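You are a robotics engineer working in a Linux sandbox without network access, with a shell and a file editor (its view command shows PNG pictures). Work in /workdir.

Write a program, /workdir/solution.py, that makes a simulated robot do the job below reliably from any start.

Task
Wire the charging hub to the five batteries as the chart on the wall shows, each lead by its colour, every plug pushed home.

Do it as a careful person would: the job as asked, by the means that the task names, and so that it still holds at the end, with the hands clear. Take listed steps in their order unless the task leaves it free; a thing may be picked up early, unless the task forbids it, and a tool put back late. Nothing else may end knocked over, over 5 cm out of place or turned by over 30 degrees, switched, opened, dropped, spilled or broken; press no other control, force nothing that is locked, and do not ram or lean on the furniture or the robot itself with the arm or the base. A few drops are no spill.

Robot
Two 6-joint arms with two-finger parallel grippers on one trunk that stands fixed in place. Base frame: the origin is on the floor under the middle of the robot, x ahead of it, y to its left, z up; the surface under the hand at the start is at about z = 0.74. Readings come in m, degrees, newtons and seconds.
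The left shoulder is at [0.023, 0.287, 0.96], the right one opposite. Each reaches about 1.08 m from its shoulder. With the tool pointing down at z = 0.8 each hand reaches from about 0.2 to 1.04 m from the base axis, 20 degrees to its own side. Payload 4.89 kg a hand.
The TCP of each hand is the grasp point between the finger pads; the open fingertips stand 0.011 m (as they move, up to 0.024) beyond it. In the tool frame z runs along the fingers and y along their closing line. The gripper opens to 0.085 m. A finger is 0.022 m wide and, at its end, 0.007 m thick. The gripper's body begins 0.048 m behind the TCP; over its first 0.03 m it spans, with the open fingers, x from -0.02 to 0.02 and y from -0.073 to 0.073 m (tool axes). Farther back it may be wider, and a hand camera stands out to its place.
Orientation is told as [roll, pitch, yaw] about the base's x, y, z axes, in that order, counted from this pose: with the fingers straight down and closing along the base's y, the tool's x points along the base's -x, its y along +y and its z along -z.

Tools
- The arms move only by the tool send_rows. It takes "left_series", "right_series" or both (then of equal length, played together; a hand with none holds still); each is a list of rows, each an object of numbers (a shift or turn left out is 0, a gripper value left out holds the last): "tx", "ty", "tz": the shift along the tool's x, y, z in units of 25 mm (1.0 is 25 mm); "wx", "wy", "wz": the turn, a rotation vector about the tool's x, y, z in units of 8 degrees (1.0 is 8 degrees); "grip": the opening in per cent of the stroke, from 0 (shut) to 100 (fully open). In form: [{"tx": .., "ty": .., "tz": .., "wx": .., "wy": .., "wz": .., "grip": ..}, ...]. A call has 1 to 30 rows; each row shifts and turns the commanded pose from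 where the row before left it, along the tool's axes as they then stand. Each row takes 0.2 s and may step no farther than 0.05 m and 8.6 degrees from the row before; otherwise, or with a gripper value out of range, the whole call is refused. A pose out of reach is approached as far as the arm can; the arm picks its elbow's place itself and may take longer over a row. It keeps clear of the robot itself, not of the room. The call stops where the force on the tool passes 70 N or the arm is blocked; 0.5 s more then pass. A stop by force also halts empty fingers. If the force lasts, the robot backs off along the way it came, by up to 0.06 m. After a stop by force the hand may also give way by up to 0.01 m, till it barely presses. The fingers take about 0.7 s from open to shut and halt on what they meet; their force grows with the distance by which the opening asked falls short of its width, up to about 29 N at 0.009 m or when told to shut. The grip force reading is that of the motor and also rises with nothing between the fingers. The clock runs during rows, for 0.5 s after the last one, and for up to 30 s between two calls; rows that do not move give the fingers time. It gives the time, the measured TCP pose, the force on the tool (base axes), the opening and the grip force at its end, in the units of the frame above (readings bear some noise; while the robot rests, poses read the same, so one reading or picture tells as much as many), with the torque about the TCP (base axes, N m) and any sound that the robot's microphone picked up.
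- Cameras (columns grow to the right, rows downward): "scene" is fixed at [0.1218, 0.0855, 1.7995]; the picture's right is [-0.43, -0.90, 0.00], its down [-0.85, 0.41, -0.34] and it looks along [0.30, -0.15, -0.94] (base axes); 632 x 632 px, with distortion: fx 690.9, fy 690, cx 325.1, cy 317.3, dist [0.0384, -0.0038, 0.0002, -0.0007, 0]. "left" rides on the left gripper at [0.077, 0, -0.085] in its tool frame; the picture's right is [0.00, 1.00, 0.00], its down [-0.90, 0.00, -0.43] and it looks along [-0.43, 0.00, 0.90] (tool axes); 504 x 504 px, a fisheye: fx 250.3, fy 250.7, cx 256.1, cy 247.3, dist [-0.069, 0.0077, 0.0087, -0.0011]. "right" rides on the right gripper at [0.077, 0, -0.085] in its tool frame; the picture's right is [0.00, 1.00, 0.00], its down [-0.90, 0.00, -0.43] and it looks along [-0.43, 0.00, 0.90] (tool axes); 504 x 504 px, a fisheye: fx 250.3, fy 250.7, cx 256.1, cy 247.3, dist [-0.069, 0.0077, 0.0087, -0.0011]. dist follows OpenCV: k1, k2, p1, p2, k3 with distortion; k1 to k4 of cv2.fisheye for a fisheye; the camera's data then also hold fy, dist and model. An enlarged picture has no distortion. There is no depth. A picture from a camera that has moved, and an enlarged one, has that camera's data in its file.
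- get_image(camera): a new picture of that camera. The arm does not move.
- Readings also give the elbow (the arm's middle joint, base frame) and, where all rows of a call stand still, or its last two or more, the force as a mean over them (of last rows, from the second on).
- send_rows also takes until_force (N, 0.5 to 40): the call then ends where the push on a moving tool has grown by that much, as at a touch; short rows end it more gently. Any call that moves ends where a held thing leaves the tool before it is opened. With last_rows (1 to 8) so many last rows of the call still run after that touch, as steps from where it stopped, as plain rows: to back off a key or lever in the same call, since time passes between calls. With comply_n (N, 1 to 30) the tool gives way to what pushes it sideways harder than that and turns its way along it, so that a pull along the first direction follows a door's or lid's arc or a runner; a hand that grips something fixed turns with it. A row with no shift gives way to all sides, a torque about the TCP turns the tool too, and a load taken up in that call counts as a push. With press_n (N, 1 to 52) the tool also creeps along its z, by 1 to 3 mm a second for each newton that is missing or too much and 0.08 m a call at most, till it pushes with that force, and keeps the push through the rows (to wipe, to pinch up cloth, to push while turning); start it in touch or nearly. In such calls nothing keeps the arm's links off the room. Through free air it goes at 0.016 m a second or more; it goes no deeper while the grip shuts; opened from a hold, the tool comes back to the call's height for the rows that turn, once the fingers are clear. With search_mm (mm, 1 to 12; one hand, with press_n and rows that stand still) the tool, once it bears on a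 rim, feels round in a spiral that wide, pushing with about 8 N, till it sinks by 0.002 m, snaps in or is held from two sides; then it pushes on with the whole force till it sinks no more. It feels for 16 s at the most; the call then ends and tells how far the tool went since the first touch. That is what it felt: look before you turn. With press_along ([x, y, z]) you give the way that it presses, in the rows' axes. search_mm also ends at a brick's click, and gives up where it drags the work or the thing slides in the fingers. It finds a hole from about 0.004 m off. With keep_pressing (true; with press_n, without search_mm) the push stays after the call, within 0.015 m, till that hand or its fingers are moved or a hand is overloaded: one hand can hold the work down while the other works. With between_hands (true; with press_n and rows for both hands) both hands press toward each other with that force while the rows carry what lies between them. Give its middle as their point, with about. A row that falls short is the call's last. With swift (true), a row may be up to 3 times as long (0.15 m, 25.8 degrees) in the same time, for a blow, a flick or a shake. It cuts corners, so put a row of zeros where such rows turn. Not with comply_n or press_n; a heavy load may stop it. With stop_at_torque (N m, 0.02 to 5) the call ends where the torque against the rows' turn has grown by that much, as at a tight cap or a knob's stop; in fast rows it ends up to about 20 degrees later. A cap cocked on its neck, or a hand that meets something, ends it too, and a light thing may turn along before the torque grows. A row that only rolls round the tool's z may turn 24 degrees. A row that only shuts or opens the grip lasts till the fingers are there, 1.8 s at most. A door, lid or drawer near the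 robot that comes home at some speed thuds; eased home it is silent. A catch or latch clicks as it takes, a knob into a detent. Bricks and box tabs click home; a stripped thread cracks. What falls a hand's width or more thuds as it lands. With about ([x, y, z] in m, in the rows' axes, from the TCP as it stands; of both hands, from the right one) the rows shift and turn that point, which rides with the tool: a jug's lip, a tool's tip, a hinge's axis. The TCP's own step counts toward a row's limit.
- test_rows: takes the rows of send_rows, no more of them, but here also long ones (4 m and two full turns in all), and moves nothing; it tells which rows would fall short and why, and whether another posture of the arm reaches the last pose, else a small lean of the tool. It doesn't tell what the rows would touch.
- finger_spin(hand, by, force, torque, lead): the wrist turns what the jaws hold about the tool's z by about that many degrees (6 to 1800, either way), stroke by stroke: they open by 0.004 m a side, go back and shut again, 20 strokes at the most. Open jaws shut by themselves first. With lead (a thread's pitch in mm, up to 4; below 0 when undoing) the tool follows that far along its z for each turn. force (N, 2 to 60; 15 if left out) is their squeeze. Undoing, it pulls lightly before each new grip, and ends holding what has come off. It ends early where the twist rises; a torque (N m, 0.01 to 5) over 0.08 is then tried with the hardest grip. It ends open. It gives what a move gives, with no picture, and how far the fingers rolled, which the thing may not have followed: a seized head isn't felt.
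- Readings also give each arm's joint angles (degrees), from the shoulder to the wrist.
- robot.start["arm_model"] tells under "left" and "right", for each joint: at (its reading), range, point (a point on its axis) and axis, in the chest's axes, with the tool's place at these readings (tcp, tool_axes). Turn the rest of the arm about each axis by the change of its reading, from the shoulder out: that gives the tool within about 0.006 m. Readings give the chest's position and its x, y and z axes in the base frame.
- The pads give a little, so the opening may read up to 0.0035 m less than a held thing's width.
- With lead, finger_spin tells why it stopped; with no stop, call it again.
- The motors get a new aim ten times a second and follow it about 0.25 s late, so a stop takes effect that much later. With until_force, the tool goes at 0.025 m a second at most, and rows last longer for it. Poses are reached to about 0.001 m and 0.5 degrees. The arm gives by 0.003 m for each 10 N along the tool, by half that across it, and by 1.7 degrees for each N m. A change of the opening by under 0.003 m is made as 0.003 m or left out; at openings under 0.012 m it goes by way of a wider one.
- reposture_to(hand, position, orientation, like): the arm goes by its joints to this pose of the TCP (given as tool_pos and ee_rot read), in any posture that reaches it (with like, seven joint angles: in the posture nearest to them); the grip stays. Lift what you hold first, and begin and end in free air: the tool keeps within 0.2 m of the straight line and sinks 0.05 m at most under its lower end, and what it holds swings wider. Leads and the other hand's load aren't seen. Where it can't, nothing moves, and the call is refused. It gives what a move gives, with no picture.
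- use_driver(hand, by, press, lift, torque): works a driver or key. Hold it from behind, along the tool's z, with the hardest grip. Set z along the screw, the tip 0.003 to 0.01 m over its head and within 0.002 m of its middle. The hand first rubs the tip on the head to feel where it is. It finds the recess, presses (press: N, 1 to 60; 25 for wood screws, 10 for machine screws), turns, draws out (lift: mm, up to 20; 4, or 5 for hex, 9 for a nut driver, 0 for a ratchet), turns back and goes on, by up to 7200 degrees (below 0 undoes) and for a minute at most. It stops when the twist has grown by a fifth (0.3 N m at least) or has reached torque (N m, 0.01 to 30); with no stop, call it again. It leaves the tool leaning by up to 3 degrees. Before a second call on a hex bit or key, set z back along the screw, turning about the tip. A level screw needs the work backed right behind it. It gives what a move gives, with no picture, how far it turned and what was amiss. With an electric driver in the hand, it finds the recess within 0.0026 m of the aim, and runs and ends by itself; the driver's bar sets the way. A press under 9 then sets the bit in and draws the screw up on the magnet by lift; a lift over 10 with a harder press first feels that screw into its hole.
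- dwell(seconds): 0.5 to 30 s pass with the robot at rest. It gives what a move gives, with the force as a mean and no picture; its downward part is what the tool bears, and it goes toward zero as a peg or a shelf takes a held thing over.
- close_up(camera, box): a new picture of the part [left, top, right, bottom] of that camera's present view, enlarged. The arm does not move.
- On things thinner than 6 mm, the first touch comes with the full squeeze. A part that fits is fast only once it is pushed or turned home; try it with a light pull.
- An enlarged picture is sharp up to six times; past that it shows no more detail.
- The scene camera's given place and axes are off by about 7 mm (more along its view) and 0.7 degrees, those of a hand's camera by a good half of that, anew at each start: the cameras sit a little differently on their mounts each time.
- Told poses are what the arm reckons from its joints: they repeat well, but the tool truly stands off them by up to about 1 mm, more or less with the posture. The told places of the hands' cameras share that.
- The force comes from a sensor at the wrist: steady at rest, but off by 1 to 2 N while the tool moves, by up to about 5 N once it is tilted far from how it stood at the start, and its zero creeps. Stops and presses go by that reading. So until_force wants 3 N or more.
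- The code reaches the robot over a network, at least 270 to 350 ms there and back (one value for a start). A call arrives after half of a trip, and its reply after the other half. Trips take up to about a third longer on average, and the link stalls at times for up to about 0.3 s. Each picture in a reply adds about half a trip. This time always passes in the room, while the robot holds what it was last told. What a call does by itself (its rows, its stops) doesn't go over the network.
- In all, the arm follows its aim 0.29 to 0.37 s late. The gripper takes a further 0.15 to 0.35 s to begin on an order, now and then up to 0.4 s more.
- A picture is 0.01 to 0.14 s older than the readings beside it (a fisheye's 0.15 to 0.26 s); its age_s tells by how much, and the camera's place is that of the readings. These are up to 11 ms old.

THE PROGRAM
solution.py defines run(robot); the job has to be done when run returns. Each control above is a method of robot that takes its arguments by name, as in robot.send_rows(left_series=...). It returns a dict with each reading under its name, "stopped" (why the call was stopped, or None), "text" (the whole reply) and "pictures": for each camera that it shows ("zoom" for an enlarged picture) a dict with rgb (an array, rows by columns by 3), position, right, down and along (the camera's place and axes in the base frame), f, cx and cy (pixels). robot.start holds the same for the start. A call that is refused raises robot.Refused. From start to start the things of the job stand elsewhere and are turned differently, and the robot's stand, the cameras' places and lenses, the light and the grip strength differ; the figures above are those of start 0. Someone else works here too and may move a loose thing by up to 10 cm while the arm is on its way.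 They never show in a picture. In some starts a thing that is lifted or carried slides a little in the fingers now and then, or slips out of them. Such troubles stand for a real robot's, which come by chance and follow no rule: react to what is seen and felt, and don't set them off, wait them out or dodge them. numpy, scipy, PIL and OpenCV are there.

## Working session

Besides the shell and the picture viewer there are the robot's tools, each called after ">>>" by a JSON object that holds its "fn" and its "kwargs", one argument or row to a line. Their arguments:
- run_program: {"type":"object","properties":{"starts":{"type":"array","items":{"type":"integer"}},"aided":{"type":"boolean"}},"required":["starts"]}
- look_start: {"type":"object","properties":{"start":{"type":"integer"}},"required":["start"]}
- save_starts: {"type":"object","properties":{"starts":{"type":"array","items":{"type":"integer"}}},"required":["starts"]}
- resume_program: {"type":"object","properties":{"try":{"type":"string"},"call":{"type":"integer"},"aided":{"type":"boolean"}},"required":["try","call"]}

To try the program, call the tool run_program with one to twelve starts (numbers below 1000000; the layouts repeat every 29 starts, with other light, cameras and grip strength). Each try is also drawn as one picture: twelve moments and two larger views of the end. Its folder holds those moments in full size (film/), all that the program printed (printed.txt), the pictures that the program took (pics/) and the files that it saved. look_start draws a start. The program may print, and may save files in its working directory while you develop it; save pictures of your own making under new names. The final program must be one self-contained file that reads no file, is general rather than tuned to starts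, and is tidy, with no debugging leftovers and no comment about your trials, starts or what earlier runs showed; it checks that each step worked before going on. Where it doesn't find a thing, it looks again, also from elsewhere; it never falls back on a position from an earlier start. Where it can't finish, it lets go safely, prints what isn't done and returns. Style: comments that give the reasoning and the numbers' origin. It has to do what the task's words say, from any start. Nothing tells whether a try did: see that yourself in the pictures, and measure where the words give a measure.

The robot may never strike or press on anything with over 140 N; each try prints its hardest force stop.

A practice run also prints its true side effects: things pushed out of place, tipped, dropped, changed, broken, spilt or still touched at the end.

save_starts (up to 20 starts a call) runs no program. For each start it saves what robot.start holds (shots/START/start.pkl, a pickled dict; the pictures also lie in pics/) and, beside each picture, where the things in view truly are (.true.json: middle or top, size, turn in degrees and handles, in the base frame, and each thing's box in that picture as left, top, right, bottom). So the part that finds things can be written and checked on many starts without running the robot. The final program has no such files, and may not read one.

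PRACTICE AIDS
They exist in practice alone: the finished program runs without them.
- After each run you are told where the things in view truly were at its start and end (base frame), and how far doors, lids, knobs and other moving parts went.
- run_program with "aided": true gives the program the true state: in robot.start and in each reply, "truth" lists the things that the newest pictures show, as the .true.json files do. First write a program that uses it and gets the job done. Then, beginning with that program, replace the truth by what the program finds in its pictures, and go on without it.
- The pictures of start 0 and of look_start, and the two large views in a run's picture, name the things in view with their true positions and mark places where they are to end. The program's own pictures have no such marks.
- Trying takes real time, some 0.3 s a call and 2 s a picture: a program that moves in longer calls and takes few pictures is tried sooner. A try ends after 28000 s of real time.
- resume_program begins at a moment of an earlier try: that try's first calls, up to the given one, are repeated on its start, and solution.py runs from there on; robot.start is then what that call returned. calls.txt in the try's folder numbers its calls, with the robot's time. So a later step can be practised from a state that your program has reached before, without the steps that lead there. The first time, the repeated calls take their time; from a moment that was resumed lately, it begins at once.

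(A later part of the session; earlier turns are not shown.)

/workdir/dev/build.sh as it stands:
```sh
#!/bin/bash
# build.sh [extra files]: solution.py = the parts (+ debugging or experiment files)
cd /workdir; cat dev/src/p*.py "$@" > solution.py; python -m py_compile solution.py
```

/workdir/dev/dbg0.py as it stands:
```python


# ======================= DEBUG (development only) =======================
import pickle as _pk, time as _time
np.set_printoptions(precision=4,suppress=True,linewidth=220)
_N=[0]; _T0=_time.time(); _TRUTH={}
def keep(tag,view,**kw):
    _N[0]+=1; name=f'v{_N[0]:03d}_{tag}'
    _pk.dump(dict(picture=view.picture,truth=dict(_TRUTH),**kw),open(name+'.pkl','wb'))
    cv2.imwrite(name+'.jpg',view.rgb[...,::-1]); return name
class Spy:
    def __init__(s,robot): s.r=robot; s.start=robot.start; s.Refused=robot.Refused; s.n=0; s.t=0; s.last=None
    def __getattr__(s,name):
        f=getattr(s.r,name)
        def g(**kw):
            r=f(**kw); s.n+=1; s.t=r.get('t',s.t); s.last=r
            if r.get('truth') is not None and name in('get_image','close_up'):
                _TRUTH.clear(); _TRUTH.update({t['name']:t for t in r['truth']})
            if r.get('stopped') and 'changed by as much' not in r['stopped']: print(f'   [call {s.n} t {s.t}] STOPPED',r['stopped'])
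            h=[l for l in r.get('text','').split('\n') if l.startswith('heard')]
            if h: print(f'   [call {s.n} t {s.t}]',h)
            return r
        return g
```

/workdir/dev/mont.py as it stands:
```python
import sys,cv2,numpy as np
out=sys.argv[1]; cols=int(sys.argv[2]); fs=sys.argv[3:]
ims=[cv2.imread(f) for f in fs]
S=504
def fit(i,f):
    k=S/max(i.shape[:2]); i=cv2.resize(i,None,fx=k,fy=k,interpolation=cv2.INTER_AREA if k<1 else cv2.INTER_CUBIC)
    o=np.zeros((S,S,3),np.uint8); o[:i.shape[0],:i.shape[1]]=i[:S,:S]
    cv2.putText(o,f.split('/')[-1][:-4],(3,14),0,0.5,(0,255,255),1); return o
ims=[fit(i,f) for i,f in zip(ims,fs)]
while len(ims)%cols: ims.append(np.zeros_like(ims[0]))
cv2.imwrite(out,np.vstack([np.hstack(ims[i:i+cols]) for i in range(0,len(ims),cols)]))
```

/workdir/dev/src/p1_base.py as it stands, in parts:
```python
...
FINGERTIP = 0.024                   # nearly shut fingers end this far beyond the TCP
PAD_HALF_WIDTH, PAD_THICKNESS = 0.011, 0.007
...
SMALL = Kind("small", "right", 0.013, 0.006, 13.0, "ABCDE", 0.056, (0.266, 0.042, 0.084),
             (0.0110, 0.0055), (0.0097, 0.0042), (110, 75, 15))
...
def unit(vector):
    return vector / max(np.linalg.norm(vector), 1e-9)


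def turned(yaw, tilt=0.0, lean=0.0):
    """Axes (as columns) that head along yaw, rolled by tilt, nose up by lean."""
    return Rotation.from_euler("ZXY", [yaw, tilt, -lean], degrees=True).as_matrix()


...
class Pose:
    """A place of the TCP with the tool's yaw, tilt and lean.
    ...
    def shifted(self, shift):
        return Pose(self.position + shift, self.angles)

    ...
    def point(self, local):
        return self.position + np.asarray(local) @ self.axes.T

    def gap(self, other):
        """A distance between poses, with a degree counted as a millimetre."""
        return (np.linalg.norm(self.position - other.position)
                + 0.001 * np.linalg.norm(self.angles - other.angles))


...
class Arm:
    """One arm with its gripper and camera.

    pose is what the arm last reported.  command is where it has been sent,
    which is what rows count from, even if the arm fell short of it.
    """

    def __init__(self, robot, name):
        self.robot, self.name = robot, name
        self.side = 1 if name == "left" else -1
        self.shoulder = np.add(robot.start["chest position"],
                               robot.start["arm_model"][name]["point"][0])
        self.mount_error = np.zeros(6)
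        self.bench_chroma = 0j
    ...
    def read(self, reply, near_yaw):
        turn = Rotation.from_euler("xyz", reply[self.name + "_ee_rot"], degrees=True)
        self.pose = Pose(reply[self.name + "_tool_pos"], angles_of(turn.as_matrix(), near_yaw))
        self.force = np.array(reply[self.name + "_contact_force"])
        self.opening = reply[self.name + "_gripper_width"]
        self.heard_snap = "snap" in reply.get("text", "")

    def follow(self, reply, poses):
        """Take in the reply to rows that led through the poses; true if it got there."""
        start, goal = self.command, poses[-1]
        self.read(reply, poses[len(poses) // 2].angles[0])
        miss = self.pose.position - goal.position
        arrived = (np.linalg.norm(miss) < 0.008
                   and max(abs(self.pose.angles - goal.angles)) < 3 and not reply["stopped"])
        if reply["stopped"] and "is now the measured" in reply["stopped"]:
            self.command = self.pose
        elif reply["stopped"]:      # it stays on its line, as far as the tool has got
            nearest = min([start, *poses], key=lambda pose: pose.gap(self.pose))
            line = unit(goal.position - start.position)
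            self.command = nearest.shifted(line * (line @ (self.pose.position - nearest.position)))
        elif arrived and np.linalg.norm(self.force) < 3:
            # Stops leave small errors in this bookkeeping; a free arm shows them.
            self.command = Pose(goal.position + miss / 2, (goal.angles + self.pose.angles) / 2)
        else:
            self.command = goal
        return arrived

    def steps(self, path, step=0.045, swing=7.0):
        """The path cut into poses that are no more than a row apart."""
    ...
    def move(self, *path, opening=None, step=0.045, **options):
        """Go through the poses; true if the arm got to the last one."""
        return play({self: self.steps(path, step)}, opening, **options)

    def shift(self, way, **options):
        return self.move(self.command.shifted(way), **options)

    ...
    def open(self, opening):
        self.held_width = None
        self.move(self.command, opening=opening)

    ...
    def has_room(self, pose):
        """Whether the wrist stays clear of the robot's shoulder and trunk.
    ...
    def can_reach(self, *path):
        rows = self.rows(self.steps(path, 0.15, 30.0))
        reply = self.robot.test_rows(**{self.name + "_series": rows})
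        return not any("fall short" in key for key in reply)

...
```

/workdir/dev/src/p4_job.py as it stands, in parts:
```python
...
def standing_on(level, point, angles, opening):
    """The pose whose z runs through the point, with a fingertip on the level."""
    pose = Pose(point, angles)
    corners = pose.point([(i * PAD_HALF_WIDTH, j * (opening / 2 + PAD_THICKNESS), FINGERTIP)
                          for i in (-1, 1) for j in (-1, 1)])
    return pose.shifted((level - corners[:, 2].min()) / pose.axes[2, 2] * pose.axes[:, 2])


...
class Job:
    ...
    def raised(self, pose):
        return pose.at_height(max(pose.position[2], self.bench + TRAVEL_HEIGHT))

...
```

>>> {"fn": "run_program", "kwargs": {
  "starts": [27],
  "aided": true
}}

```text
start 27: the program ran to its end; ended at 106 s after 65 calls; force stops 2, the hardest at 70 N; side effects: none; picture: runs/014_start27/film.png
truly, at the start (base frame, m): red lead middle [0.421, 0.057, 0.742]; red wide plug middle [0.43, 0.332, 0.744], turned -2.0 degrees; red small plug middle [0.426, -0.215, 0.744], turned -172.0 degrees; blue lead middle [0.219, -0.081, 0.742]; blue wide plug middle [0.219, 0.194, 0.744], turned 0.0 degrees; blue small plug middle [0.219, -0.354, 0.744], turned -180.0 degrees; yellow lead middle [0.393, -0.028, 0.742]; yellow wide plug middle [0.361, 0.245, 0.744], turned 7.0 degrees; yellow small plug middle [0.425, -0.299, 0.744], turned -173.0 degrees; green lead middle [0.312, -0.176, 0.742]; green wide plug middle [0.291, 0.098, 0.744], turned 4.0 degrees; green small plug middle [0.332, -0.449, 0.744], turned -176.0 degrees; orange lead middle [0.263, 0.034, 0.742]; orange wide plug middle [0.277, 0.308, 0.744], turned -3.0 degrees; orange small plug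 middle [0.249, -0.239, 0.744], turned 177.0 degrees
truly, at the end (base frame, m): red lead middle [0.421, 0.057, 0.742]; red wide plug middle [0.43, 0.332, 0.744], turned -2.0 degrees; red small plug middle [0.426, -0.215, 0.744], turned -172.0 degrees; blue lead middle [0.219, -0.081, 0.742]; blue wide plug middle [0.219, 0.194, 0.744], turned 0.0 degrees; blue small plug middle [0.219, -0.354, 0.744], turned -180.0 degrees; yellow lead middle [0.393, -0.028, 0.742]; yellow wide plug middle [0.361, 0.245, 0.744], turned 7.0 degrees; yellow small plug middle [0.425, -0.299, 0.744], turned -173.0 degrees; green lead middle [0.312, -0.176, 0.742]; green wide plug middle [0.291, 0.097, 0.744], turned 4.0 degrees; green small plug middle [0.332, -0.449, 0.744], turned -176.0 degrees; orange lead middle [0.263, 0.034, 0.742]; orange wide plug middle [0.277, 0.308, 0.744], turned -3.0 degrees; orange small plug middle [0.249, -0.239, 0.744], turned 177.0 degrees
DRAG green small plug (-0.04, 0.04) lean 0 press 0.0025 {} room False
   touch 0.00039999999999995595
   F [-1.5  0.6  7.3]
    False [ 0.3317 -0.4509  0.7733] F [-1.2  0.5  7.2]
   truth green small plug [0.332, -0.449, 0.744] heading -86.0 yaw -176.0 tilt 90 [0.74, 0.749]
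   moved [0. 0. 0.]
DRAG blue small plug (0.05, 0.06) lean -30 press 0.0025 {} room True
   touch -0.0017846096908266107
   F [-0.5 -1.2  8.4]
    False [ 0.2433 -0.3512  0.771 ] F [-1.1 -1.8  0.2]
   truth blue small plug [0.219, -0.354, 0.744] heading -90.0 yaw -180.0 tilt 90 [0.74, 0.749]
   moved [0. 0. 0.]
DRAG yellow small plug (-0.05, 0.07) lean 0 press 0.0025 {'until_force': 20} room True
   [call 22 t 34.4] STOPPED stopped in row 2 (right hand): the force on the tool passed its limit at 70 N (the readings are from after the stop); the commanded pose is now the measured one
   touch 0.07729999999999992
   F [-1.3  0.   5.6]
    True [ 0.3851 -0.2397  0.8478] F [ 0.  -0.4  0. ]
   truth yellow small plug [0.425, -0.299, 0.744] heading -83.0 yaw -173.0 tilt 90 [0.74, 0.749]
   moved [0. 0. 0.]
DRAG green small plug (0.05, -0.03) lean 0 press 0.0025 {'until_force': 20} room False
   touch 0.00029999999999996696
   F [-1.1  0.5  7. ]
   [call 34 t 55.3] STOPPED stopped in row 3 (right hand): the force on the tool passed its limit at 70 N (the readings are from after the stop); the commanded pose is now the measured one
    False [ 0.3332 -0.4527  0.7733] F [-0.5  0.   2.5]
   truth green small plug [0.332, -0.449, 0.744] heading -86.0 yaw -176.0 tilt 90 [0.74, 0.749]
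   moved [0. 0. 0.]
DRAG orange small plug (0.03, 0.0) lean 0 press 0.0025 {} room False
   touch 0.03489999999999993
   F [-0.3  0.3  0.4]
    False [ 0.2529 -0.2398  0.8078] F [-0.1  0.2  0.2]
   truth orange small plug [0.249, -0.239, 0.744] heading -93.0 yaw 177.0 tilt 90 [0.74, 0.749]
   moved [0. 0. 0.]
DRAG blue small plug (0.05, 0.03) lean -20 press 0.001 {'until_force': 20} room False
   touch 0.10398515552455578
   F [-0.3 -0.9  0.4]
    False [ 0.2661 -0.3254  0.878 ] F [-0.9 -1.2  0.3]
   truth blue small plug [0.219, -0.354, 0.744] heading -90.0 yaw -180.0 tilt 90 [0.74, 0.749]
   moved [0. 0. 0.]
DRAG green small plug (-0.04, 0.0) lean 0 press 0.0 {'press_n': 3} room False
   touch 0.10409999999999997
   F [-0.1 -0.2  0.2]
    False [ 0.2909 -0.4508  0.8673] F [0.3 0.  0.2]
   truth green small plug [0.332, -0.449, 0.744] heading -86.0 yaw -176.0 tilt 90 [0.74, 0.749]
   moved [0. 0. 0.]
```

```bash
cd /workdir && cat > dev/e10.py <<'EOF'

def run(robot):
    robot=Spy(robot); j=Job(robot); arm=j.arms[SMALL]
    arm.move(Pose((0.40,-0.36,0.92)))
    why=Counter()
    for ang in [(0,0,0),(0,0,-20),(0,0,-30),(0,0,-40),(0,-20,-25),(-45,0,-30),(45,0,-30),(-90,-8,27),(-90,-8,35),(-90,-8,42),(90,8,-35),(90,8,-45),(90,8,-55),(-90,-8,-35),(-90,-8,-50),(-90,-20,20)]:
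        print(ang)
        for x in (0.20,0.225,0.25):
            s=''
            for y in np.arange(-0.22,-0.59,-0.04):
                pose=standing_on(0.74,np.array([x,y,0.7445]),ang,0.019)
                rows=arm.rows(arm.steps([j.raised(pose),pose],0.15,30.))
                r=robot.test_rows(right_series=rows); bad=[v for k,v in r.items() if 'fall short' in k]
                s+=('.' if not bad else 'X')+('.' if arm.has_room(pose) else 'n')+' '
                if bad: why[bad[0].split(':')[1].split(';')[0][:60]]+=1
            print('  ',x,s)
    print(why)
EOF
dev/build.sh dev/dbg0.py dev/e10.py
```

```text
(no output)
```

>>> {"fn": "run_program", "kwargs": {
  "starts": [27],
  "aided": true
}}

```text
start 27: the program ran to its end; ended at 156 s after 481 calls; force stops 0; side effects: none; picture: runs/015_start27/film.png
truly, at the start (base frame, m): red lead middle [0.421, 0.057, 0.742]; red wide plug middle [0.43, 0.332, 0.744], turned -2.0 degrees; red small plug middle [0.426, -0.215, 0.744], turned -172.0 degrees; blue lead middle [0.219, -0.081, 0.742]; blue wide plug middle [0.219, 0.194, 0.744], turned 0.0 degrees; blue small plug middle [0.219, -0.354, 0.744], turned -180.0 degrees; yellow lead middle [0.393, -0.028, 0.742]; yellow wide plug middle [0.361, 0.245, 0.744], turned 7.0 degrees; yellow small plug middle [0.425, -0.299, 0.744], turned -173.0 degrees; green lead middle [0.312, -0.176, 0.742]; green wide plug middle [0.291, 0.098, 0.744], turned 4.0 degrees; green small plug middle [0.332, -0.449, 0.744], turned -176.0 degrees; orange lead middle [0.263, 0.034, 0.742]; orange wide plug middle [0.277, 0.308, 0.744], turned -3.0 degrees; orange small plug middle [0.249, -0.239, 0.744], turned 177.0 degrees
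truly, at the end (base frame, m): red lead middle [0.421, 0.057, 0.742]; red wide plug middle [0.43, 0.332, 0.744], turned -2.0 degrees; red small plug middle [0.426, -0.215, 0.744], turned -172.0 degrees; blue lead middle [0.219, -0.081, 0.742]; blue wide plug middle [0.219, 0.194, 0.744], turned 0.0 degrees; blue small plug middle [0.219, -0.354, 0.744], turned -180.0 degrees; yellow lead middle [0.393, -0.028, 0.742]; yellow wide plug middle [0.361, 0.245, 0.744], turned 7.0 degrees; yellow small plug middle [0.425, -0.299, 0.744], turned -173.0 degrees; green lead middle [0.312, -0.176, 0.742]; green wide plug middle [0.291, 0.098, 0.744], turned 4.0 degrees; green small plug middle [0.332, -0.449, 0.744], turned -176.0 degrees; orange lead middle [0.263, 0.034, 0.742]; orange wide plug middle [0.277, 0.308, 0.744], turned -3.0 degrees; orange small plug middle [0.249, -0.239, 0.744], turned 177.0 degrees
(0, 0, 0)
   0.2 Xn Xn Xn Xn Xn Xn Xn Xn Xn Xn 
   0.225 Xn Xn Xn Xn Xn Xn Xn Xn Xn Xn 
   0.25 .n Xn Xn Xn Xn Xn Xn Xn Xn Xn 
(0, 0, -20)
   0.2 .. .. Xn Xn Xn Xn Xn Xn Xn .. 
   0.225 .. .. .. .n Xn Xn Xn Xn .. .. 
   0.25 .. .. .. .. .. .. .. .. .. .. 
(0, 0, -30)
   0.2 .. .. .. .. .n .n .n .. .. .. 
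   0.225 .. .. .. .. .. .. .. .. .. .. 
   0.25 .. .. .. .. .. .. .. .. .. .. 
(0, 0, -40)
   0.2 .. .. .. .. .. .. .. .. .. .. 
   0.225 .. .. .. .. .. .. .. .. .. .. 
   0.25 .. .. .. .. .. .. .. .. .. .. 
(0, -20, -25)
   0.2 .. .. .. .. .. Xn Xn Xn Xn Xn 
   0.225 .. .. .. .. .. .. .. .. .. .. 
   0.25 .. .. .. .. .. .. .. .. .. .. 
(-45, 0, -30)
   0.2 Xn Xn Xn Xn Xn Xn .n .. .. .. 
   0.225 .. .n Xn Xn Xn Xn .. .. .. .. 
   0.25 .. .. .. .. .. .. .. .. .. .. 
(45, 0, -30)
   0.2 X. X. X. .. Xn Xn Xn Xn Xn Xn 
   0.225 .. .. .. .. .. .n Xn Xn Xn Xn 
   0.25 .. .. .. .. .. .. .. .. .. .. 
(-90, -8, 27)
   0.2 X. X. X. Xn Xn Xn Xn Xn Xn Xn 
   0.225 .. .. .. .. Xn Xn Xn Xn Xn Xn 
   0.25 .. .. .. .. Xn Xn Xn Xn Xn Xn 
(-90, -8, 35)
   0.2 X. X. X. X. Xn Xn Xn Xn Xn Xn 
   0.225 X. X. X. X. Xn Xn Xn Xn Xn Xn 
   0.25 .. .. .. .. .. Xn Xn Xn Xn Xn 
(-90, -8, 42)
   0.2 X. X. X. X. X. Xn Xn Xn Xn Xn 
   0.225 X. X. X. X. X. Xn Xn Xn Xn Xn 
   0.25 .. .. .. .. .. .. Xn Xn Xn Xn 
(90, 8, -35)
   0.2 X. X. X. X. Xn Xn Xn Xn Xn Xn 
   0.225 .. X. .. X. .n Xn Xn Xn Xn Xn 
   0.25 .. .. .. .. .. Xn Xn Xn Xn Xn 
(90, 8, -45)
   0.2 X. X. X. X. X. Xn Xn Xn Xn Xn 
   0.225 X. X. X. X. X. Xn Xn Xn Xn Xn 
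   0.25 .. .. .. .. .. .. Xn Xn Xn Xn 
(90, 8, -55)
   0.2 Xn Xn Xn Xn Xn Xn Xn Xn Xn Xn 
   0.225 X. X. X. X. X. X. Xn Xn Xn Xn 
   0.25 .. .. .. .. .. .. .. Xn Xn Xn 
(-90, -8, -35)
   0.2 Xn Xn Xn Xn Xn Xn Xn X. X. .. 
   0.225 Xn Xn Xn Xn Xn Xn Xn .. .. .. 
   0.25 Xn Xn Xn Xn Xn .n .. .. .. .. 
(-90, -8, -50)
   0.2 Xn Xn Xn Xn Xn Xn Xn Xn Xn .n 
   0.225 Xn Xn Xn Xn Xn X. X. X. .. .. 
   0.25 Xn Xn Xn Xn Xn .. .. .. .. .. 
(-90, -20, 20)
   0.2 X. X. X. X. Xn Xn Xn Xn Xn Xn 
   0.225 .. .. .. .. .. Xn Xn Xn Xn Xn 
   0.25 .. .. .. .. .. .. .. .n .. .. 
Counter({" the arm would meet the robot's body": 266})
```

```bash
cd /workdir && head -24 runs/014_start27/calls.txt | cut -c1-250; ls runs/014_start27/film; python dev/mont.py v/a.png 3 runs/014_start27/film/0[1-3]*
```

```text
1 1.5 s send_rows
2 1.8 s get_image
3 4.6 s send_rows
4 6.1 s send_rows
5 9.2 s send_rows
6 10.4 s send_rows
7 11.8 s send_rows
8 13.4 s send_rows
9 13.7 s get_image
10 15.7 s send_rows
11 16.0 s get_image
12 18.4 s send_rows
13 19.9 s send_rows
14 23.3 s send_rows
15 24.5 s send_rows
16 26.5 s send_rows
17 28.1 s send_rows
18 28.4 s get_image
19 30.8 s send_rows
20 31.1 s get_image
21 33.1 s send_rows
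22 34.4 s send_rows
23 35.7 s send_rows
24 36.9 s send_rows
00_0s.png
01_12s.png
02_18s.png
03_31s.png
04_42s.png
05_48s.png
06_59s.png
07_67s.png
08_81s.png
09_92s.png
10_98s.png
11_106s.png
```

View /workdir/v/a.png

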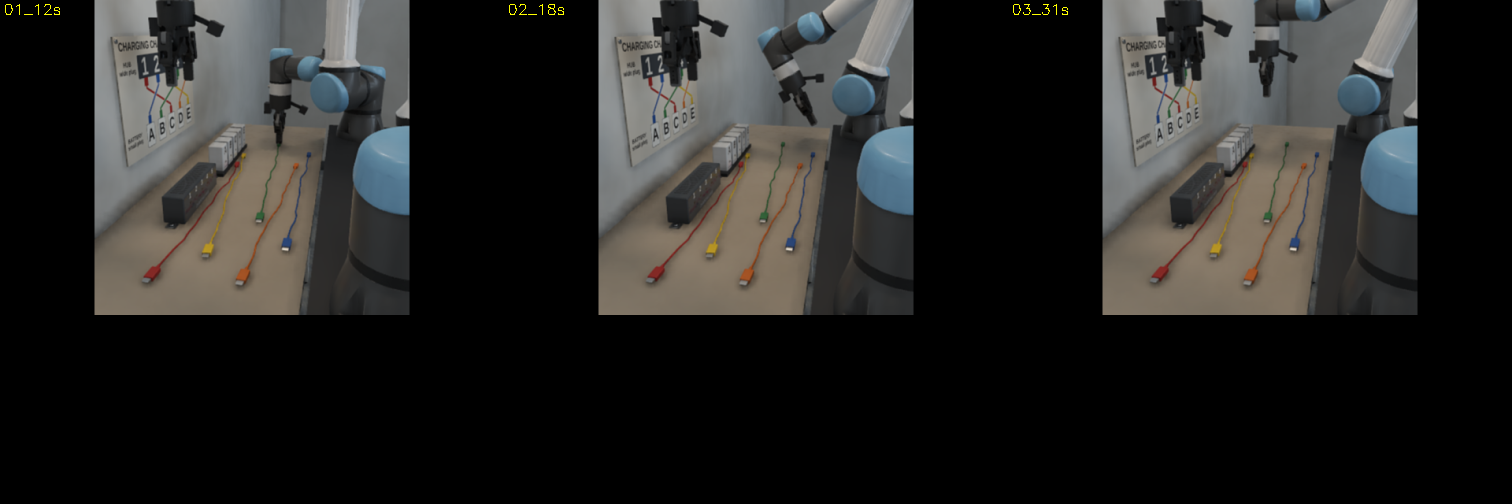

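```bash
cd /workdir && cat > dev/e11.py <<'EOF'

def run(robot):
    robot=Spy(robot); j=Job(robot); arm=j.arms[SMALL]
    def show(tag):
        r=robot.last
        print(tag,'pose',arm.pose.position,arm.pose.angles.round(1),'cmd',arm.command.position,'stopped',r['stopped'])
        print('     ',[l[:260] for l in r['text'].split('\n') if not l.startswith(('left','right','chest','t:'))],[k for k in r if not k.startswith(('left','right'))])
    home=Pose((0.40,-0.45,0.865))
    arm.move(home); show('home')
    arm.move(Pose((0.30,-0.45,0.865))); show('short, long rows')
    arm.move(home); show('home')
    arm.command=arm.pose; arm.move(home)
    arm.move(Pose((0.34,-0.45,0.865))); show('edge')
    arm.move(Pose((0.32,-0.45,0.865)),step=0.004); show('short, short rows')
    arm.move(home); show('home')
    arm.command=arm.pose; arm.move(home)
    arm.move(Pose((0.34,-0.45,0.865))); 
    arm.move(Pose((0.32,-0.45,0.865)),step=0.004,until_force=10); show('short, until force')
    arm.move(home); show('home')
    arm.command=arm.pose; arm.move(home)
    arm.move(Pose((0.335,-0.449,0.865)),opening=0.006); arm.move(Pose((0.335,-0.449,0.785))); arm.shift(-0.02*Z,step=0.0018,until_force=4); show('touch')
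    arm.shift(-0.0025*Z); show('press')
    arm.shift((-0.01,0.01,0),step=0.004); show('drag short')
    arm.shift(0.09*Z); show('up')
    arm.move(home); show('home')
EOF
dev/build.sh dev/dbg0.py dev/e11.py
```

```text
(no output)
```

>>> {"fn": "run_program", "kwargs": {
  "starts": [27]
}}

```text
start 27: the program ran to its end; ended at 31 s after 19 calls; force stops 0; side effects: none; picture: runs/016_start27/film.png
truly, at the start (base frame, m): red lead middle [0.421, 0.057, 0.742]; red wide plug middle [0.43, 0.332, 0.744], turned -2.0 degrees; red small plug middle [0.426, -0.215, 0.744], turned -172.0 degrees; blue lead middle [0.219, -0.081, 0.742]; blue wide plug middle [0.219, 0.194, 0.744], turned 0.0 degrees; blue small plug middle [0.219, -0.354, 0.744], turned -180.0 degrees; yellow lead middle [0.393, -0.028, 0.742]; yellow wide plug middle [0.361, 0.245, 0.744], turned 7.0 degrees; yellow small plug middle [0.425, -0.299, 0.744], turned -173.0 degrees; green lead middle [0.312, -0.176, 0.742]; green wide plug middle [0.291, 0.098, 0.744], turned 4.0 degrees; green small plug middle [0.332, -0.449, 0.744], turned -176.0 degrees; orange lead middle [0.263, 0.034, 0.742]; orange wide plug middle [0.277, 0.308, 0.744], turned -3.0 degrees; orange small plug middle [0.249, -0.239, 0.744], turned 177.0 degrees
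truly, at the end (base frame, m): red lead middle [0.421, 0.057, 0.742]; red wide plug middle [0.43, 0.332, 0.744], turned -2.0 degrees; red small plug middle [0.426, -0.215, 0.744], turned -172.0 degrees; blue lead middle [0.219, -0.081, 0.742]; blue wide plug middle [0.219, 0.194, 0.744], turned 0.0 degrees; blue small plug middle [0.219, -0.354, 0.744], turned -180.0 degrees; yellow lead middle [0.393, -0.028, 0.742]; yellow wide plug middle [0.361, 0.245, 0.744], turned 7.0 degrees; yellow small plug middle [0.425, -0.299, 0.744], turned -173.0 degrees; green lead middle [0.311, -0.175, 0.742]; green wide plug middle [0.291, 0.099, 0.744], turned 4.0 degrees; green small plug middle [0.33, -0.447, 0.744], turned -176.0 degrees; orange lead middle [0.263, 0.034, 0.742]; orange wide plug middle [0.277, 0.308, 0.744], turned -3.0 degrees; orange small plug middle [0.249, -0.239, 0.744], turned 177.0 degrees
', 'chest axes', 'pictures']
short, long rows pose [ 0.3005 -0.4498  0.8651] [0.  0.  0.3] cmd [ 0.3003 -0.4499  0.865 ] stopped None
      [] ['stopped', 'text', 't', 'chest position', 'chest axes', 'pictures']
home pose [ 0.4001 -0.4499  0.8643] [ 0.   0.  -0.2] cmd [ 0.4001 -0.45    0.8646] stopped None
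      [] ['stopped', 'text', 't', 'chest position', 'chest axes', 'pictures']
edge pose [ 0.3404 -0.4498  0.8654] [0.  0.1 0.2] cmd [ 0.3402 -0.4499  0.8652] stopped None
      [] ['stopped', 'text', 't', 'chest position', 'chest axes', 'pictures']
short, short rows pose [ 0.3196 -0.4502  0.8655] [0.  0.  0.1] cmd [ 0.3198 -0.4501  0.8653] stopped None
      [] ['stopped', 'text', 't', 'chest position', 'chest axes', 'pictures']
home pose [ 0.3998 -0.4499  0.8645] [ 0.   0.  -0.2] cmd [ 0.3999 -0.45    0.8648] stopped None
      [] ['stopped', 'text', 't', 'chest position', 'chest axes', 'pictures']
short, until force pose [ 0.3199 -0.4502  0.8652] [0.  0.  0.1] cmd [ 0.32   -0.4501  0.8651] stopped None
      [] ['stopped', 'text', 't', 'chest position', 'chest axes', 'pictures']
home pose [ 0.3998 -0.4497  0.8644] [ 0.   0.  -0.2] cmd [ 0.3999 -0.4498  0.8647] stopped None
      [] ['stopped', 'text', 't', 'chest position', 'chest axes', 'pictures']
touch pose [ 0.3345 -0.4493  0.7732] [ 0.1 -0.2 -0. ] cmd [ 0.3348 -0.4491  0.7732] stopped stopped in row 9 (right hand): the force on the tool changed by as much as was asked; the commanded pose now lies on the row's line, as far along as the tool got
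      ["stopped in row 9 (right hand): the force on the tool changed by as much as was asked; the commanded pose now lies on the row's line, as far along as the tool got"] ['stopped', 'text', 't', 'chest position', 'chest axes', 'stopped in row 9 (right hand)', 'pictures']
press pose [ 0.3345 -0.4493  0.7731] [ 0.1 -0.2 -0. ] cmd [ 0.3348 -0.4491  0.7707] stopped None
      [] ['stopped', 'text', 't', 'chest position', 'chest axes', 'pictures']
drag short pose [ 0.3328 -0.4468  0.7731] [ 0.1 -0.5  0.2] cmd [ 0.3248 -0.4391  0.7707] stopped None
      [] ['stopped', 'text', 't', 'chest position', 'chest axes', 'pictures']
up pose [ 0.3321 -0.4464  0.8607] [ 0.1 -0.2 -0. ] cmd [ 0.3248 -0.4391  0.8607] stopped None
      [] ['stopped', 'text', 't', 'chest position', 'chest axes', 'pictures']
home pose [ 0.407  -0.4567  0.8646] [ 0.1 -0.2 -0. ] cmd [ 0.4   -0.45   0.865] stopped None
      [] ['stopped', 'text', 't', 'chest position', 'chest axes', 'pictures']
```

```bash
cd /workdir && cat > dev/e11.py <<'EOF'

def run(robot):
    robot=Spy(robot); j=Job(robot); arm=j.arms[SMALL]
    def show(tag):
        r=robot.last
        print(tag,'pose',arm.pose.position,arm.pose.angles.round(1),'cmd',arm.command.position,arm.command.angles.round(1),'stopped',r['stopped'],[(k,v[:200]) for k,v in r.items() if not k.startswith(('left','right','chest')) and k not in('t','text','pictures','stopped')])
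    def zero():
        r=robot.test_rows(right_series=[{'tx':0.0}]); print('    zero row:',r['text'][:200].replace('\n',' '))
    home=Pose((0.38,-0.42,0.81))
    def back():
        zero(); arm.move(home); show('   home'); arm.command=arm.pose; arm.move(home); arm.command=arm.pose
    arm.move(home,opening=0.02)
    arm.move(Pose((0.25,-0.42,0.81))); show('short, long rows'); back()
    arm.move(Pose((0.30,-0.42,0.81)),step=0.004); show('short, short rows'); back()
    arm.move(Pose((0.315,-0.42,0.81))); show('a little short'); back()
    arm.move(Pose((0.325,-0.42,0.81))); show('a little short'); back()
    home=Pose((0.40,-0.25,0.9)); arm.move(home)
    arm.move(Pose(home.position,(200,0,0))); show('joint 6'); back()
    arm.move(Pose(home.position,(-230,0,0))); show('joint 6'); back()
EOF
dev/build.sh dev/dbg0.py dev/e11.py
```

```text
(no output)
```

>>> {"fn": "run_program", "kwargs": {
  "starts": [27],
  "aided": true
}}

```text
start 27: the program ran to its end; ended at 56 s after 26 calls; force stops 1, the hardest at 70 N; side effects: none; picture: runs/017_start27/film.png
truly, at the start (base frame, m): red lead middle [0.421, 0.057, 0.742]; red wide plug middle [0.43, 0.332, 0.744], turned -2.0 degrees; red small plug middle [0.426, -0.215, 0.744], turned -172.0 degrees; blue lead middle [0.219, -0.081, 0.742]; blue wide plug middle [0.219, 0.194, 0.744], turned 0.0 degrees; blue small plug middle [0.219, -0.354, 0.744], turned -180.0 degrees; yellow lead middle [0.393, -0.028, 0.742]; yellow wide plug middle [0.361, 0.245, 0.744], turned 7.0 degrees; yellow small plug middle [0.425, -0.299, 0.744], turned -173.0 degrees; green lead middle [0.312, -0.176, 0.742]; green wide plug middle [0.291, 0.098, 0.744], turned 4.0 degrees; green small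 plug middle [0.332, -0.449, 0.744], turned -176.0 degrees; orange lead middle [0.263, 0.034, 0.742]; orange wide plug middle [0.277, 0.308, 0.744], turned -3.0 degrees; orange small plug middle [0.249, -0.239, 0.744], turned 177.0 degrees
truly, at the end (base frame, m): red lead middle [0.421, 0.057, 0.742]; red wide plug middle [0.43, 0.332, 0.744], turned -2.0 degrees; red small plug middle [0.426, -0.215, 0.744], turned -172.0 degrees; blue lead middle [0.219, -0.081, 0.742]; blue wide plug middle [0.219, 0.194, 0.744], turned 0.0 degrees; blue small plug middle [0.219, -0.354, 0.744], turned -180.0 degrees; yellow lead middle [0.393, -0.028, 0.742]; yellow wide plug middle [0.361, 0.245, 0.744], turned 7.0 degrees; yellow small plug middle [0.425, -0.299, 0.744], turned -173.0 degrees; green lead middle [0.312, -0.176, 0.742]; green wide plug middle [0.291, 0.098, 0.744], turned 4.0 degrees; green small plug middle [0.332, -0.449, 0.744], turned -176.0 degrees; orange lead middle [0.263, 0.034, 0.742]; orange wide plug middle [0.277, 0.308, 0.744], turned -3.0 degrees; orange small plug middle [0.249, -0.239, 0.744], turned 177.0 degrees
-0.1  0.1] cmd [ 0.4  -0.25  0.9 ] [0. 0. 0.] stopped None [('stops so far', '1, the hardest at 70 N'), ('truth', [{'name': 'red lead', 'centre': [0.421, 0.057, 0.742], 'corners': [[0.429, 0.309, 0.744], [0.422, -0.194, 0.744], [0.422, -0.194, 0.744], [0.429, 0.309, 0.744]], 'top_z': 0.744}, {'name': 'red wide plug', 'centre': [0.43, 0.332, 0.744], 'size': [0.017, 0.009, 0.049], 'yaw': -2.0, 'tilt': 90, 'foot_top_z': [0.74, 0.749]}, {'name': 'red small plug', 'centre': [0.426, -0.215, 0.744], 'size': [0.013, 0.009, 0.046], 'yaw': -172.0, 'tilt': 90, 'foot_top_z': [0.74, 0.749]}, {'name': 'blue lead', 'centre': [0.219, -0.081, 0.742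], 'corners': [[0.219, 0.171, 0.744], [0.219, -0.333, 0.744], [0.219, -0.333, 0.744], [0.219, 0.171, 0.744]], 'top_z': 0.744}, {'name': 'blue wide plug', 'centre': [0.219, 0.194, 0.744], 'size': [0.017, 0.009, 0.049], 'yaw': 0.0, 'tilt': 90, 'foot_top_z': [0.74, 0.749]}, {'name': 'blue small plug', 'centre': [0.219, -0.354, 0.744], 'size': [0.013, 0.009, 0.046], 'yaw': -180.0, 'tilt': 90, 'foot_top_z': [0.74, 0.749]}, {'name': 'yellow lead', 'centre': [0.393, -0.028, 0.742], 'corners': [[0.364, 0.222, 0.744], [0.422, -0.278, 0.744], [0.422, -0.278, 0.744], [0.364, 0.222, 0.744]], 'top_z': 0.744}, {'name': 'yellow wide plug', 'centre': [0.361, 0.245, 0.744], 'size': [0.017, 0.009, 0.049], 'yaw': 7.0, 'tilt': 90, 'foot_top_z': [0.74, 0.749]}, {'name': 'yellow small plug', 'centre': [0.425, -0.299, 0.744], 'size': [0.013, 0.009, 0.046], 'yaw': -173.0, 'tilt': 90, 'foot_top_z': [0.74, 0.749]}, {'name': 'green lead', 'centre': [0.312, -0.176, 0.742], 'corners': [[0.293, 0.075, 0.744], [0.331, -0.427, 0.744], [0.331, -0.427, 0.744], [0.293, 0.075, 0.744]], 'top_z': 0.744}, {'name': 'green wide plug', 'centre': [0.291, 0.098, 0.744], 'size': [0.017, 0.009, 0.049], 'yaw': 4.0, 'tilt': 90, 'foot_top_z': [0.74, 0.749]}, {'name': 'green small plug', 'centre': [0.332, -0.449, 0.744], 'size': [0.013, 0.009, 0.046], 'yaw': -176.0, 'tilt': 90, 'foot_top_z': [0.74, 0.749]}, {'name': 'orange lead', 'centre': [0.263, 0.034, 0.742], 'corners': [[0.25, -0.218, 0.744], [0.25, -0.218, 0.744], [0.276, 0.285, 0.744], [0.276, 0.285, 0.744]], 'top_z': 0.744}, {'name': 'orange wide plug', 'centre': [0.277, 0.308, 0.744], 'size': [0.017, 0.009, 0.049], 'yaw': -3.0, 'tilt': 90, 'foot_top_z': [0.74, 0.749]}, {'name': 'orange small plug', 'centre': [0.249, -0.239, 0.744], 'size': [0.013, 0.009, 0.046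], 'yaw': 177.0, 'tilt': 90, 'foot_top_z': [0.74, 0.749]}])]
```

```bash
cd /workdir && cat runs/017_start27/printed.txt | cut -c1-420
```

```text
short, long rows pose [ 0.3208 -0.4203  0.8095] [ 0.   0.1 -0. ] cmd [ 0.25 -0.42  0.81] [0. 0. 0.] stopped None [('truth', [{'name': 'red lead', 'centre': [0.421, 0.057, 0.742], 'corners': [[0.429, 0.309, 0.744], [0.422, -0.194, 0.744], [0.422, -0.194, 0.744], [0.429, 0.309, 0.744]], 'top_z': 0.744}, {'name': 'red wide plug', 'centre': [0.43, 0.332, 0.744], 'size': [0.017, 0.009, 0.049], 'yaw': -2.0, 'tilt': 90, 'fo
    zero row: every row is in reach
   [call 4 t 5.6] STOPPED stopped in row 3 (right hand): the force on the tool passed its limit at 70 N (the readings are from after the stop); the commanded pose is now the measured one
   home pose [ 0.435  -0.4212  0.8102] [ 0.3  0.2 -0.6] cmd [ 0.435  -0.4212  0.8102] [ 0.3  0.2 -0.6] stopped stopped in row 3 (right hand): the force on the tool passed its limit at 70 N (the readings are from after the stop); the commanded pose is now the measured one [('stops so far', '1, the hardest at 70 N'), ('stopped in row 3 (right hand)', 'the force on the tool passed its limit at 70 N (the readings are fro
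short, short rows pose [ 0.3169 -0.4199  0.8112] [ 0.1  0.1 -0. ] cmd [ 0.3  -0.42  0.81] [0. 0. 0.] stopped None [('stops so far', '1, the hardest at 70 N'), ('truth', [{'name': 'red lead', 'centre': [0.421, 0.057, 0.742], 'corners': [[0.429, 0.309, 0.744], [0.422, -0.194, 0.744], [0.422, -0.194, 0.744], [0.429, 0.309, 0.744]], 'top_z': 0.744}, {'name': 'red wide plug', 'centre': [0.43, 0.332, 0.744], 'size': [0.017
    zero row: every row is in reach
   home pose [ 0.3973 -0.4195  0.8105] [ 0.1  0.  -0.4] cmd [ 0.38 -0.42  0.81] [0. 0. 0.] stopped None [('stops so far', '1, the hardest at 70 N'), ('truth', [{'name': 'red lead', 'centre': [0.421, 0.057, 0.742], 'corners': [[0.429, 0.309, 0.744], [0.422, -0.194, 0.744], [0.422, -0.194, 0.744], [0.429, 0.309, 0.744]], 'top_z': 0.744}, {'name': 'red wide plug', 'centre': [0.43, 0.332, 0.744], 'size': [0.017, 0.009, 0
a little short pose [ 0.3195 -0.42    0.8096] [ 0.1  0.1 -0.1] cmd [ 0.3173 -0.42    0.8098] [ 0.   0.  -0.1] stopped None [('stops so far', '1, the hardest at 70 N'), ('truth', [{'name': 'red lead', 'centre': [0.421, 0.057, 0.742], 'corners': [[0.429, 0.309, 0.744], [0.422, -0.194, 0.744], [0.422, -0.194, 0.744], [0.429, 0.309, 0.744]], 'top_z': 0.744}, {'name': 'red wide plug', 'centre': [0.43, 0.332, 0.744], 'size
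    zero row: every row is in reach
   home pose [ 0.3816 -0.42    0.8099] [ 0.1  0.  -0.4] cmd [ 0.3808 -0.42    0.8099] [ 0.   0.  -0.2] stopped None [('stops so far', '1, the hardest at 70 N'), ('truth', [{'name': 'red lead', 'centre': [0.421, 0.057, 0.742], 'corners': [[0.429, 0.309, 0.744], [0.422, -0.194, 0.744], [0.422, -0.194, 0.744], [0.429, 0.309, 0.744]], 'top_z': 0.744}, {'name': 'red wide plug', 'centre': [0.43, 0.332, 0.744], 'size': [0.0
a little short pose [ 0.3246 -0.4198  0.81  ] [ 0.1  0.1 -0.1] cmd [ 0.3248 -0.4199  0.81  ] [ 0.   0.  -0.1] stopped None [('stops so far', '1, the hardest at 70 N'), ('truth', [{'name': 'red lead', 'centre': [0.421, 0.057, 0.742], 'corners': [[0.429, 0.309, 0.744], [0.422, -0.194, 0.744], [0.422, -0.194, 0.744], [0.429, 0.309, 0.744]], 'top_z': 0.744}, {'name': 'red wide plug', 'centre': [0.43, 0.332, 0.744], 'size
    zero row: every row is in reach
   home pose [ 0.3799 -0.42    0.8107] [ 0.1  0.1 -0.4] cmd [ 0.38   -0.42    0.8104] [ 0.   0.  -0.2] stopped None [('stops so far', '1, the hardest at 70 N'), ('truth', [{'name': 'red lead', 'centre': [0.421, 0.057, 0.742], 'corners': [[0.429, 0.309, 0.744], [0.422, -0.194, 0.744], [0.422, -0.194, 0.744], [0.429, 0.309, 0.744]], 'top_z': 0.744}, {'name': 'red wide plug', 'centre': [0.43, 0.332, 0.744], 'size': [0.0
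joint 6 pose [ 0.4002 -0.2487  0.8995] [181.4  -0.1  -0. ] cmd [ 0.4  -0.25  0.9 ] [200.   0.   0.] stopped None [('stops so far', '1, the hardest at 70 N'), ('truth', [{'name': 'red lead', 'centre': [0.421, 0.057, 0.742], 'corners': [[0.429, 0.309, 0.744], [0.422, -0.194, 0.744], [0.422, -0.194, 0.744], [0.429, 0.309, 0.744]], 'top_z': 0.744}, {'name': 'red wide plug', 'centre': [0.43, 0.332, 0.744], 'size': [0.017,
    zero row: every row is in reach
   home pose [ 0.4004 -0.2488  0.8995] [-18.4   0.   -0. ] cmd [ 0.4  -0.25  0.9 ] [0. 0. 0.] stopped None [('stops so far', '1, the hardest at 70 N'), ('truth', [{'name': 'red lead', 'centre': [0.421, 0.057, 0.742], 'corners': [[0.429, 0.309, 0.744], [0.422, -0.194, 0.744], [0.422, -0.194, 0.744], [0.429, 0.309, 0.744]], 'top_z': 0.744}, {'name': 'red wide plug', 'centre': [0.43, 0.332, 0.744], 'size': [0.017, 0.009
joint 6 pose [ 0.4004 -0.2508  0.9   ] [-169.3    0.2    0.2] cmd [ 0.4  -0.25  0.9 ] [-209.1    0.     0. ] stopped None [('stops so far', '1, the hardest at 70 N'), ('truth', [{'name': 'red lead', 'centre': [0.421, 0.057, 0.742], 'corners': [[0.429, 0.309, 0.744], [0.422, -0.194, 0.744], [0.422, -0.194, 0.744], [0.429, 0.309, 0.744]], 'top_z': 0.744}, {'name': 'red wide plug', 'centre': [0.43, 0.332, 0.744], 'size'
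    zero row: every row is in reach
   home pose [ 0.4004 -0.251   0.9002] [39.7 -0.1  0.1] cmd [ 0.4  -0.25  0.9 ] [0. 0. 0.] stopped None [('stops so far', '1, the hardest at 70 N'), ('truth', [{'name': 'red lead', 'centre': [0.421, 0.057, 0.742], 'corners': [[0.429, 0.309, 0.744], [0.422, -0.194, 0.744], [0.422, -0.194, 0.744], [0.429, 0.309, 0.744]], 'top_z': 0.744}, {'name': 'red wide plug', 'centre': [0.43, 0.332, 0.744], 'size': [0.017, 0.009, 0
```

```bash
cd /workdir && python - <<'EOF'
p='dev/src/p1_base.py'; s=open(p).read()
s=s.replace('''    pose is what the arm last reported.  command is where it has been sent,
    which is what rows count from, even if the arm fell short of it.
''','''    pose is what the arm last reported.  command is where it has been sent,
    which is what rows count from; the two differ while the tool presses.
''')
a=s.index('        if reply["stopped"] and "is now the measured"'); b=s.index('        return arrived')
s=s[:a]+'''        if reply["stopped"] and "lies on the row's line" in reply["stopped"]:
            nearest = min([start, *poses], key=lambda pose: pose.gap(self.pose))
            line = unit(goal.position - start.position)
            self.command = nearest.shifted(line * (line @ (self.pose.position - nearest.position)))
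        elif arrived and np.linalg.norm(self.force) > 3:
            self.command = goal
        elif arrived and goal.gap(self.pose) < 0.003:
            # Half of a small miss is the arm's scatter, half an error of this bookkeeping.
            self.command = Pose(goal.position + miss / 2, (goal.angles + self.pose.angles) / 2)
        else:       # stopped, or out of reach: the robot counts on from where the tool is
            self.command = self.pose
'''+s[b:]
open(p,'w').write(s)
EOF
grep -h "STOPPED" runs/0*/log.txt runs/0*/printed.txt | sed -E 's/.*STOPPED stopped in row [0-9]+ \([a-z]+ hand\)//' | sort | uniq -c | cut -c1-260
cat > dev/e9.py <<'EOF'

def run(robot):
    robot=Spy(robot); j=Job(robot); arm=j.arms[SMALL]
    def drag(name,way,lean=0,press=0.0025,opening=0.003,parts=1,yaw=0,**kw):
        t=_TRUTH[name]; c=np.array(t['centre']); h=(t['yaw']+270)%360-180
        c=c+0.002*turned(h)[:,0]; c[0]=min(c[0],0.4405-0.0205)
        pose=Pose(c,(yaw,0,lean))
        corner=pose.point([np.sign(lean)*PAD_HALF_WIDTH,0,FINGERTIP])
        pose=pose.shifted(np.append(c[:2],0.749)-corner)
        w=np.array([*way,0]); ok=arm.can_reach(j.raised(pose),pose,pose.shifted(w))
        print('DRAG',name,way,'heading',h,'lean',lean,'press',press,kw,'reach',ok)
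        if not ok: return
        arm.move(j.raised(arm.command),j.raised(pose),opening=opening)
        arm.move(pose.shifted(0.016*Z)); arm.shift(-0.02*Z,step=0.0018,until_force=4)
        print('   touch',arm.pose.position-pose.position)
        if press: arm.shift(-press*Z); print('   F',arm.force)
        for i in range(parts):
            ok=arm.shift(w/parts,step=0.004,**kw); print('   ',ok,arm.pose.position-pose.position,'F',arm.force)
            if not ok: break
        fresh(); t2=_TRUTH[name]; print('   moved',np.array(t2['centre'])-t['centre'],'heading',(t2['yaw']+270)%360-180,t2['tilt'],t2['foot_top_z'])
    def fresh(): 
        arm.move(j.raised(arm.command),Pose((0.38,-0.36,0.95))); robot.get_image(camera='right')
    fresh()
    drag('green small plug',(-0.04,0.04),lean=-20,parts=3)
    drag('blue small plug',(0.05,0.06),lean=-30,parts=3)
    drag('yellow small plug',(-0.05,0.07),parts=1,until_force=20)
    drag('red small plug',(-0.05,-0.05),parts=1,until_force=20)
    drag('orange small plug',(0.03,0.0),lean=-20,parts=8)
    drag('blue small plug',(-0.03,-0.06),lean=-30,parts=1,press=0.001,until_force=20)
    drag('yellow small plug',(-0.03,0.0),parts=8)
    drag('green small plug',(0.04,0.0),lean=-20,parts=1,press=0.0,press_n=3)
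EOF
dev/build.sh dev/dbg0.py dev/e9.py
```

```text
      3 : the force on the tool passed its limit at 70 N (the readings are from after the stop); the commanded pose is 
      7 : the force on the tool passed its limit at 70 N (the readings are from after the stop); the commanded pose is now the measured one
      3 : the held thing left the tool; the commanded pose is now the measured one
```

>>> {"fn": "run_program", "kwargs": {
  "starts": [27],
  "aided": true
}}

```text
start 27: the program ran to its end; ended at 117 s after 72 calls; force stops 0; side effects: none; picture: runs/018_start27/film.png
truly, at the start (base frame, m): red lead middle [0.421, 0.057, 0.742]; red wide plug middle [0.43, 0.332, 0.744], turned -2.0 degrees; red small plug middle [0.426, -0.215, 0.744], turned -172.0 degrees; blue lead middle [0.219, -0.081, 0.742]; blue wide plug middle [0.219, 0.194, 0.744], turned 0.0 degrees; blue small plug middle [0.219, -0.354, 0.744], turned -180.0 degrees; yellow lead middle [0.393, -0.028, 0.742]; yellow wide plug middle [0.361, 0.245, 0.744], turned 7.0 degrees; yellow small plug middle [0.425, -0.299, 0.744], turned -173.0 degrees; green lead middle [0.312, -0.176, 0.742]; green wide plug middle [0.291, 0.098, 0.744], turned 4.0 degrees; green small plug middle [0.332, -0.449, 0.744], turned -176.0 degrees; orange lead middle [0.263, 0.034, 0.742]; orange wide plug middle [0.277, 0.308, 0.744], turned -3.0 degrees; orange small plug middle [0.249, -0.239, 0.744], turned 177.0 degrees
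truly, at the end (base frame, m): red lead middle [0.421, 0.052, 0.742]; red wide plug middle [0.43, 0.327, 0.744], turned -2.0 degrees; red small plug middle [0.419, -0.221, 0.744], turned -176.0 degrees; blue lead middle [0.219, -0.074, 0.742]; blue wide plug middle [0.219, 0.2, 0.744], turned -1.0 degrees; blue small plug middle [0.224, -0.346, 0.744], turned -175.0 degrees; yellow lead middle [0.388, -0.017, 0.742]; yellow wide plug middle [0.36, 0.254, 0.744], turned 5.0 degrees; yellow small plug middle [0.394, -0.289, 0.744], turned -177.0 degrees; green lead middle [0.312, -0.172, 0.742]; green wide plug middle [0.29, 0.101, 0.744], turned 4.0 degrees; green small plug middle [0.332, -0.445, 0.744], turned 180.0 degrees; orange lead middle [0.27, 0.033, 0.742]; orange wide plug middle [0.278, 0.307, 0.744], turned -3.0 degrees; orange small plug middle [0.276, -0.24, 0.744], turned 179.0 degrees
t 43.6] STOPPED stopped in row 9 (right hand): the held thing left the tool; the commanded pose is now the measured one
    False [-0.0194  0.0285 -0.0003] F [0.1 0.9 2. ]
   moved [-0.01  0.01  0.  ] heading -82.0 90 [0.74, 0.749]
DRAG red small plug (-0.05, -0.05) heading -82.0 lean 0 press 0.0025 {'until_force': 20} reach True
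   touch [ 0.0002 -0.0003  0.    ]
   F [-1.1 -0.1  6.6]
   [call 32 t 57.8] STOPPED stopped in row 10 (right hand): the held thing left the tool; the commanded pose is now the measured one
    False [-0.0248 -0.0253 -0.0029] F [0.1 0.3 0. ]
   moved [-0.007 -0.006  0.   ] heading -86.0 90 [0.74, 0.749]
DRAG orange small plug (0.03, 0.0) heading -93.0 lean -20 press 0.0025 {} reach True
   touch [0.0005 0.0001 0.0002]
   F [-0.3 -1.2 12.4]
    True [ 0.0026  0.0002 -0.0004] F [-5.1  0.   9.9]
    True [ 0.0058  0.0005 -0.0003] F [-5.5  0.4 10.2]
    True [ 0.0103  0.0002 -0.    ] F [-5.4 -1.1  9.7]
    True [ 0.0142 -0.     -0.0001] F [-5.5 -0.9  8.9]
    True [ 0.017   0.0001 -0.0002] F [-5.4 -0.8  9.3]
    True [ 0.0204 -0.     -0.0002] F [-5.9 -0.9 10.3]
    True [ 0.0242 -0.     -0.0002] F [-5.7 -0.7  9.6]
    True [ 0.029  -0.0001 -0.0001] F [-5.4 -0.7  9.4]
   [call 48 t 80.5] STOPPED stopped in row 3 (right hand): the held thing left the tool; the commanded pose is now the measured one
   moved [ 0.027 -0.001  0.   ] heading -91.0 90 [0.74, 0.749]
DRAG blue small plug (-0.03, -0.06) heading -85.0 lean -30 press 0.001 {'until_force': 20} reach False
DRAG yellow small plug (-0.03, 0.0) heading -82.0 lean 0 press 0.0025 {} reach True
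   touch [-0.0004 -0.0001 -0.0001]
   F [-1.3  0.2  6.6]
    True [-0.0025  0.0001  0.    ] F [ 2.7 -0.5  5.6]
    True [-0.0057  0.0001 -0.0003] F [ 3.  -0.1  5.3]
    True [-0.0092 -0.     -0.0002] F [3.4 0.2 5.7]
    True [-0.0133 -0.0001 -0.0001] F [1.9 0.4 5.8]
    True [-0.0168 -0.0001 -0.0001] F [2.8 0.3 4.8]
    True [-0.0207 -0.0002 -0.0002] F [2.7 1.3 5.7]
    True [-0.0248 -0.     -0.0002] F [1.6 1.2 6.4]
    True [-0.0283 -0.0001 -0.0004] F [2.9 0.2 6.3]
   [call 64 t 103.8] STOPPED stopped in row 3 (right hand): the held thing left the tool; the commanded pose is now the measured one
   moved [-0.021  0.     0.   ] heading -87.0 90 [0.74, 0.749]
DRAG green small plug (0.04, 0.0) heading -85.0 lean -20 press 0.0 {'press_n': 3} reach True
   touch [-0.0002  0.0001 -0.0001]
    False [ 0.0379 -0.0001 -0.0079] F [-0.9 -0.8  0.2]
   moved [0.006 0.    0.   ] heading -90.0 90 [0.74, 0.749]
```

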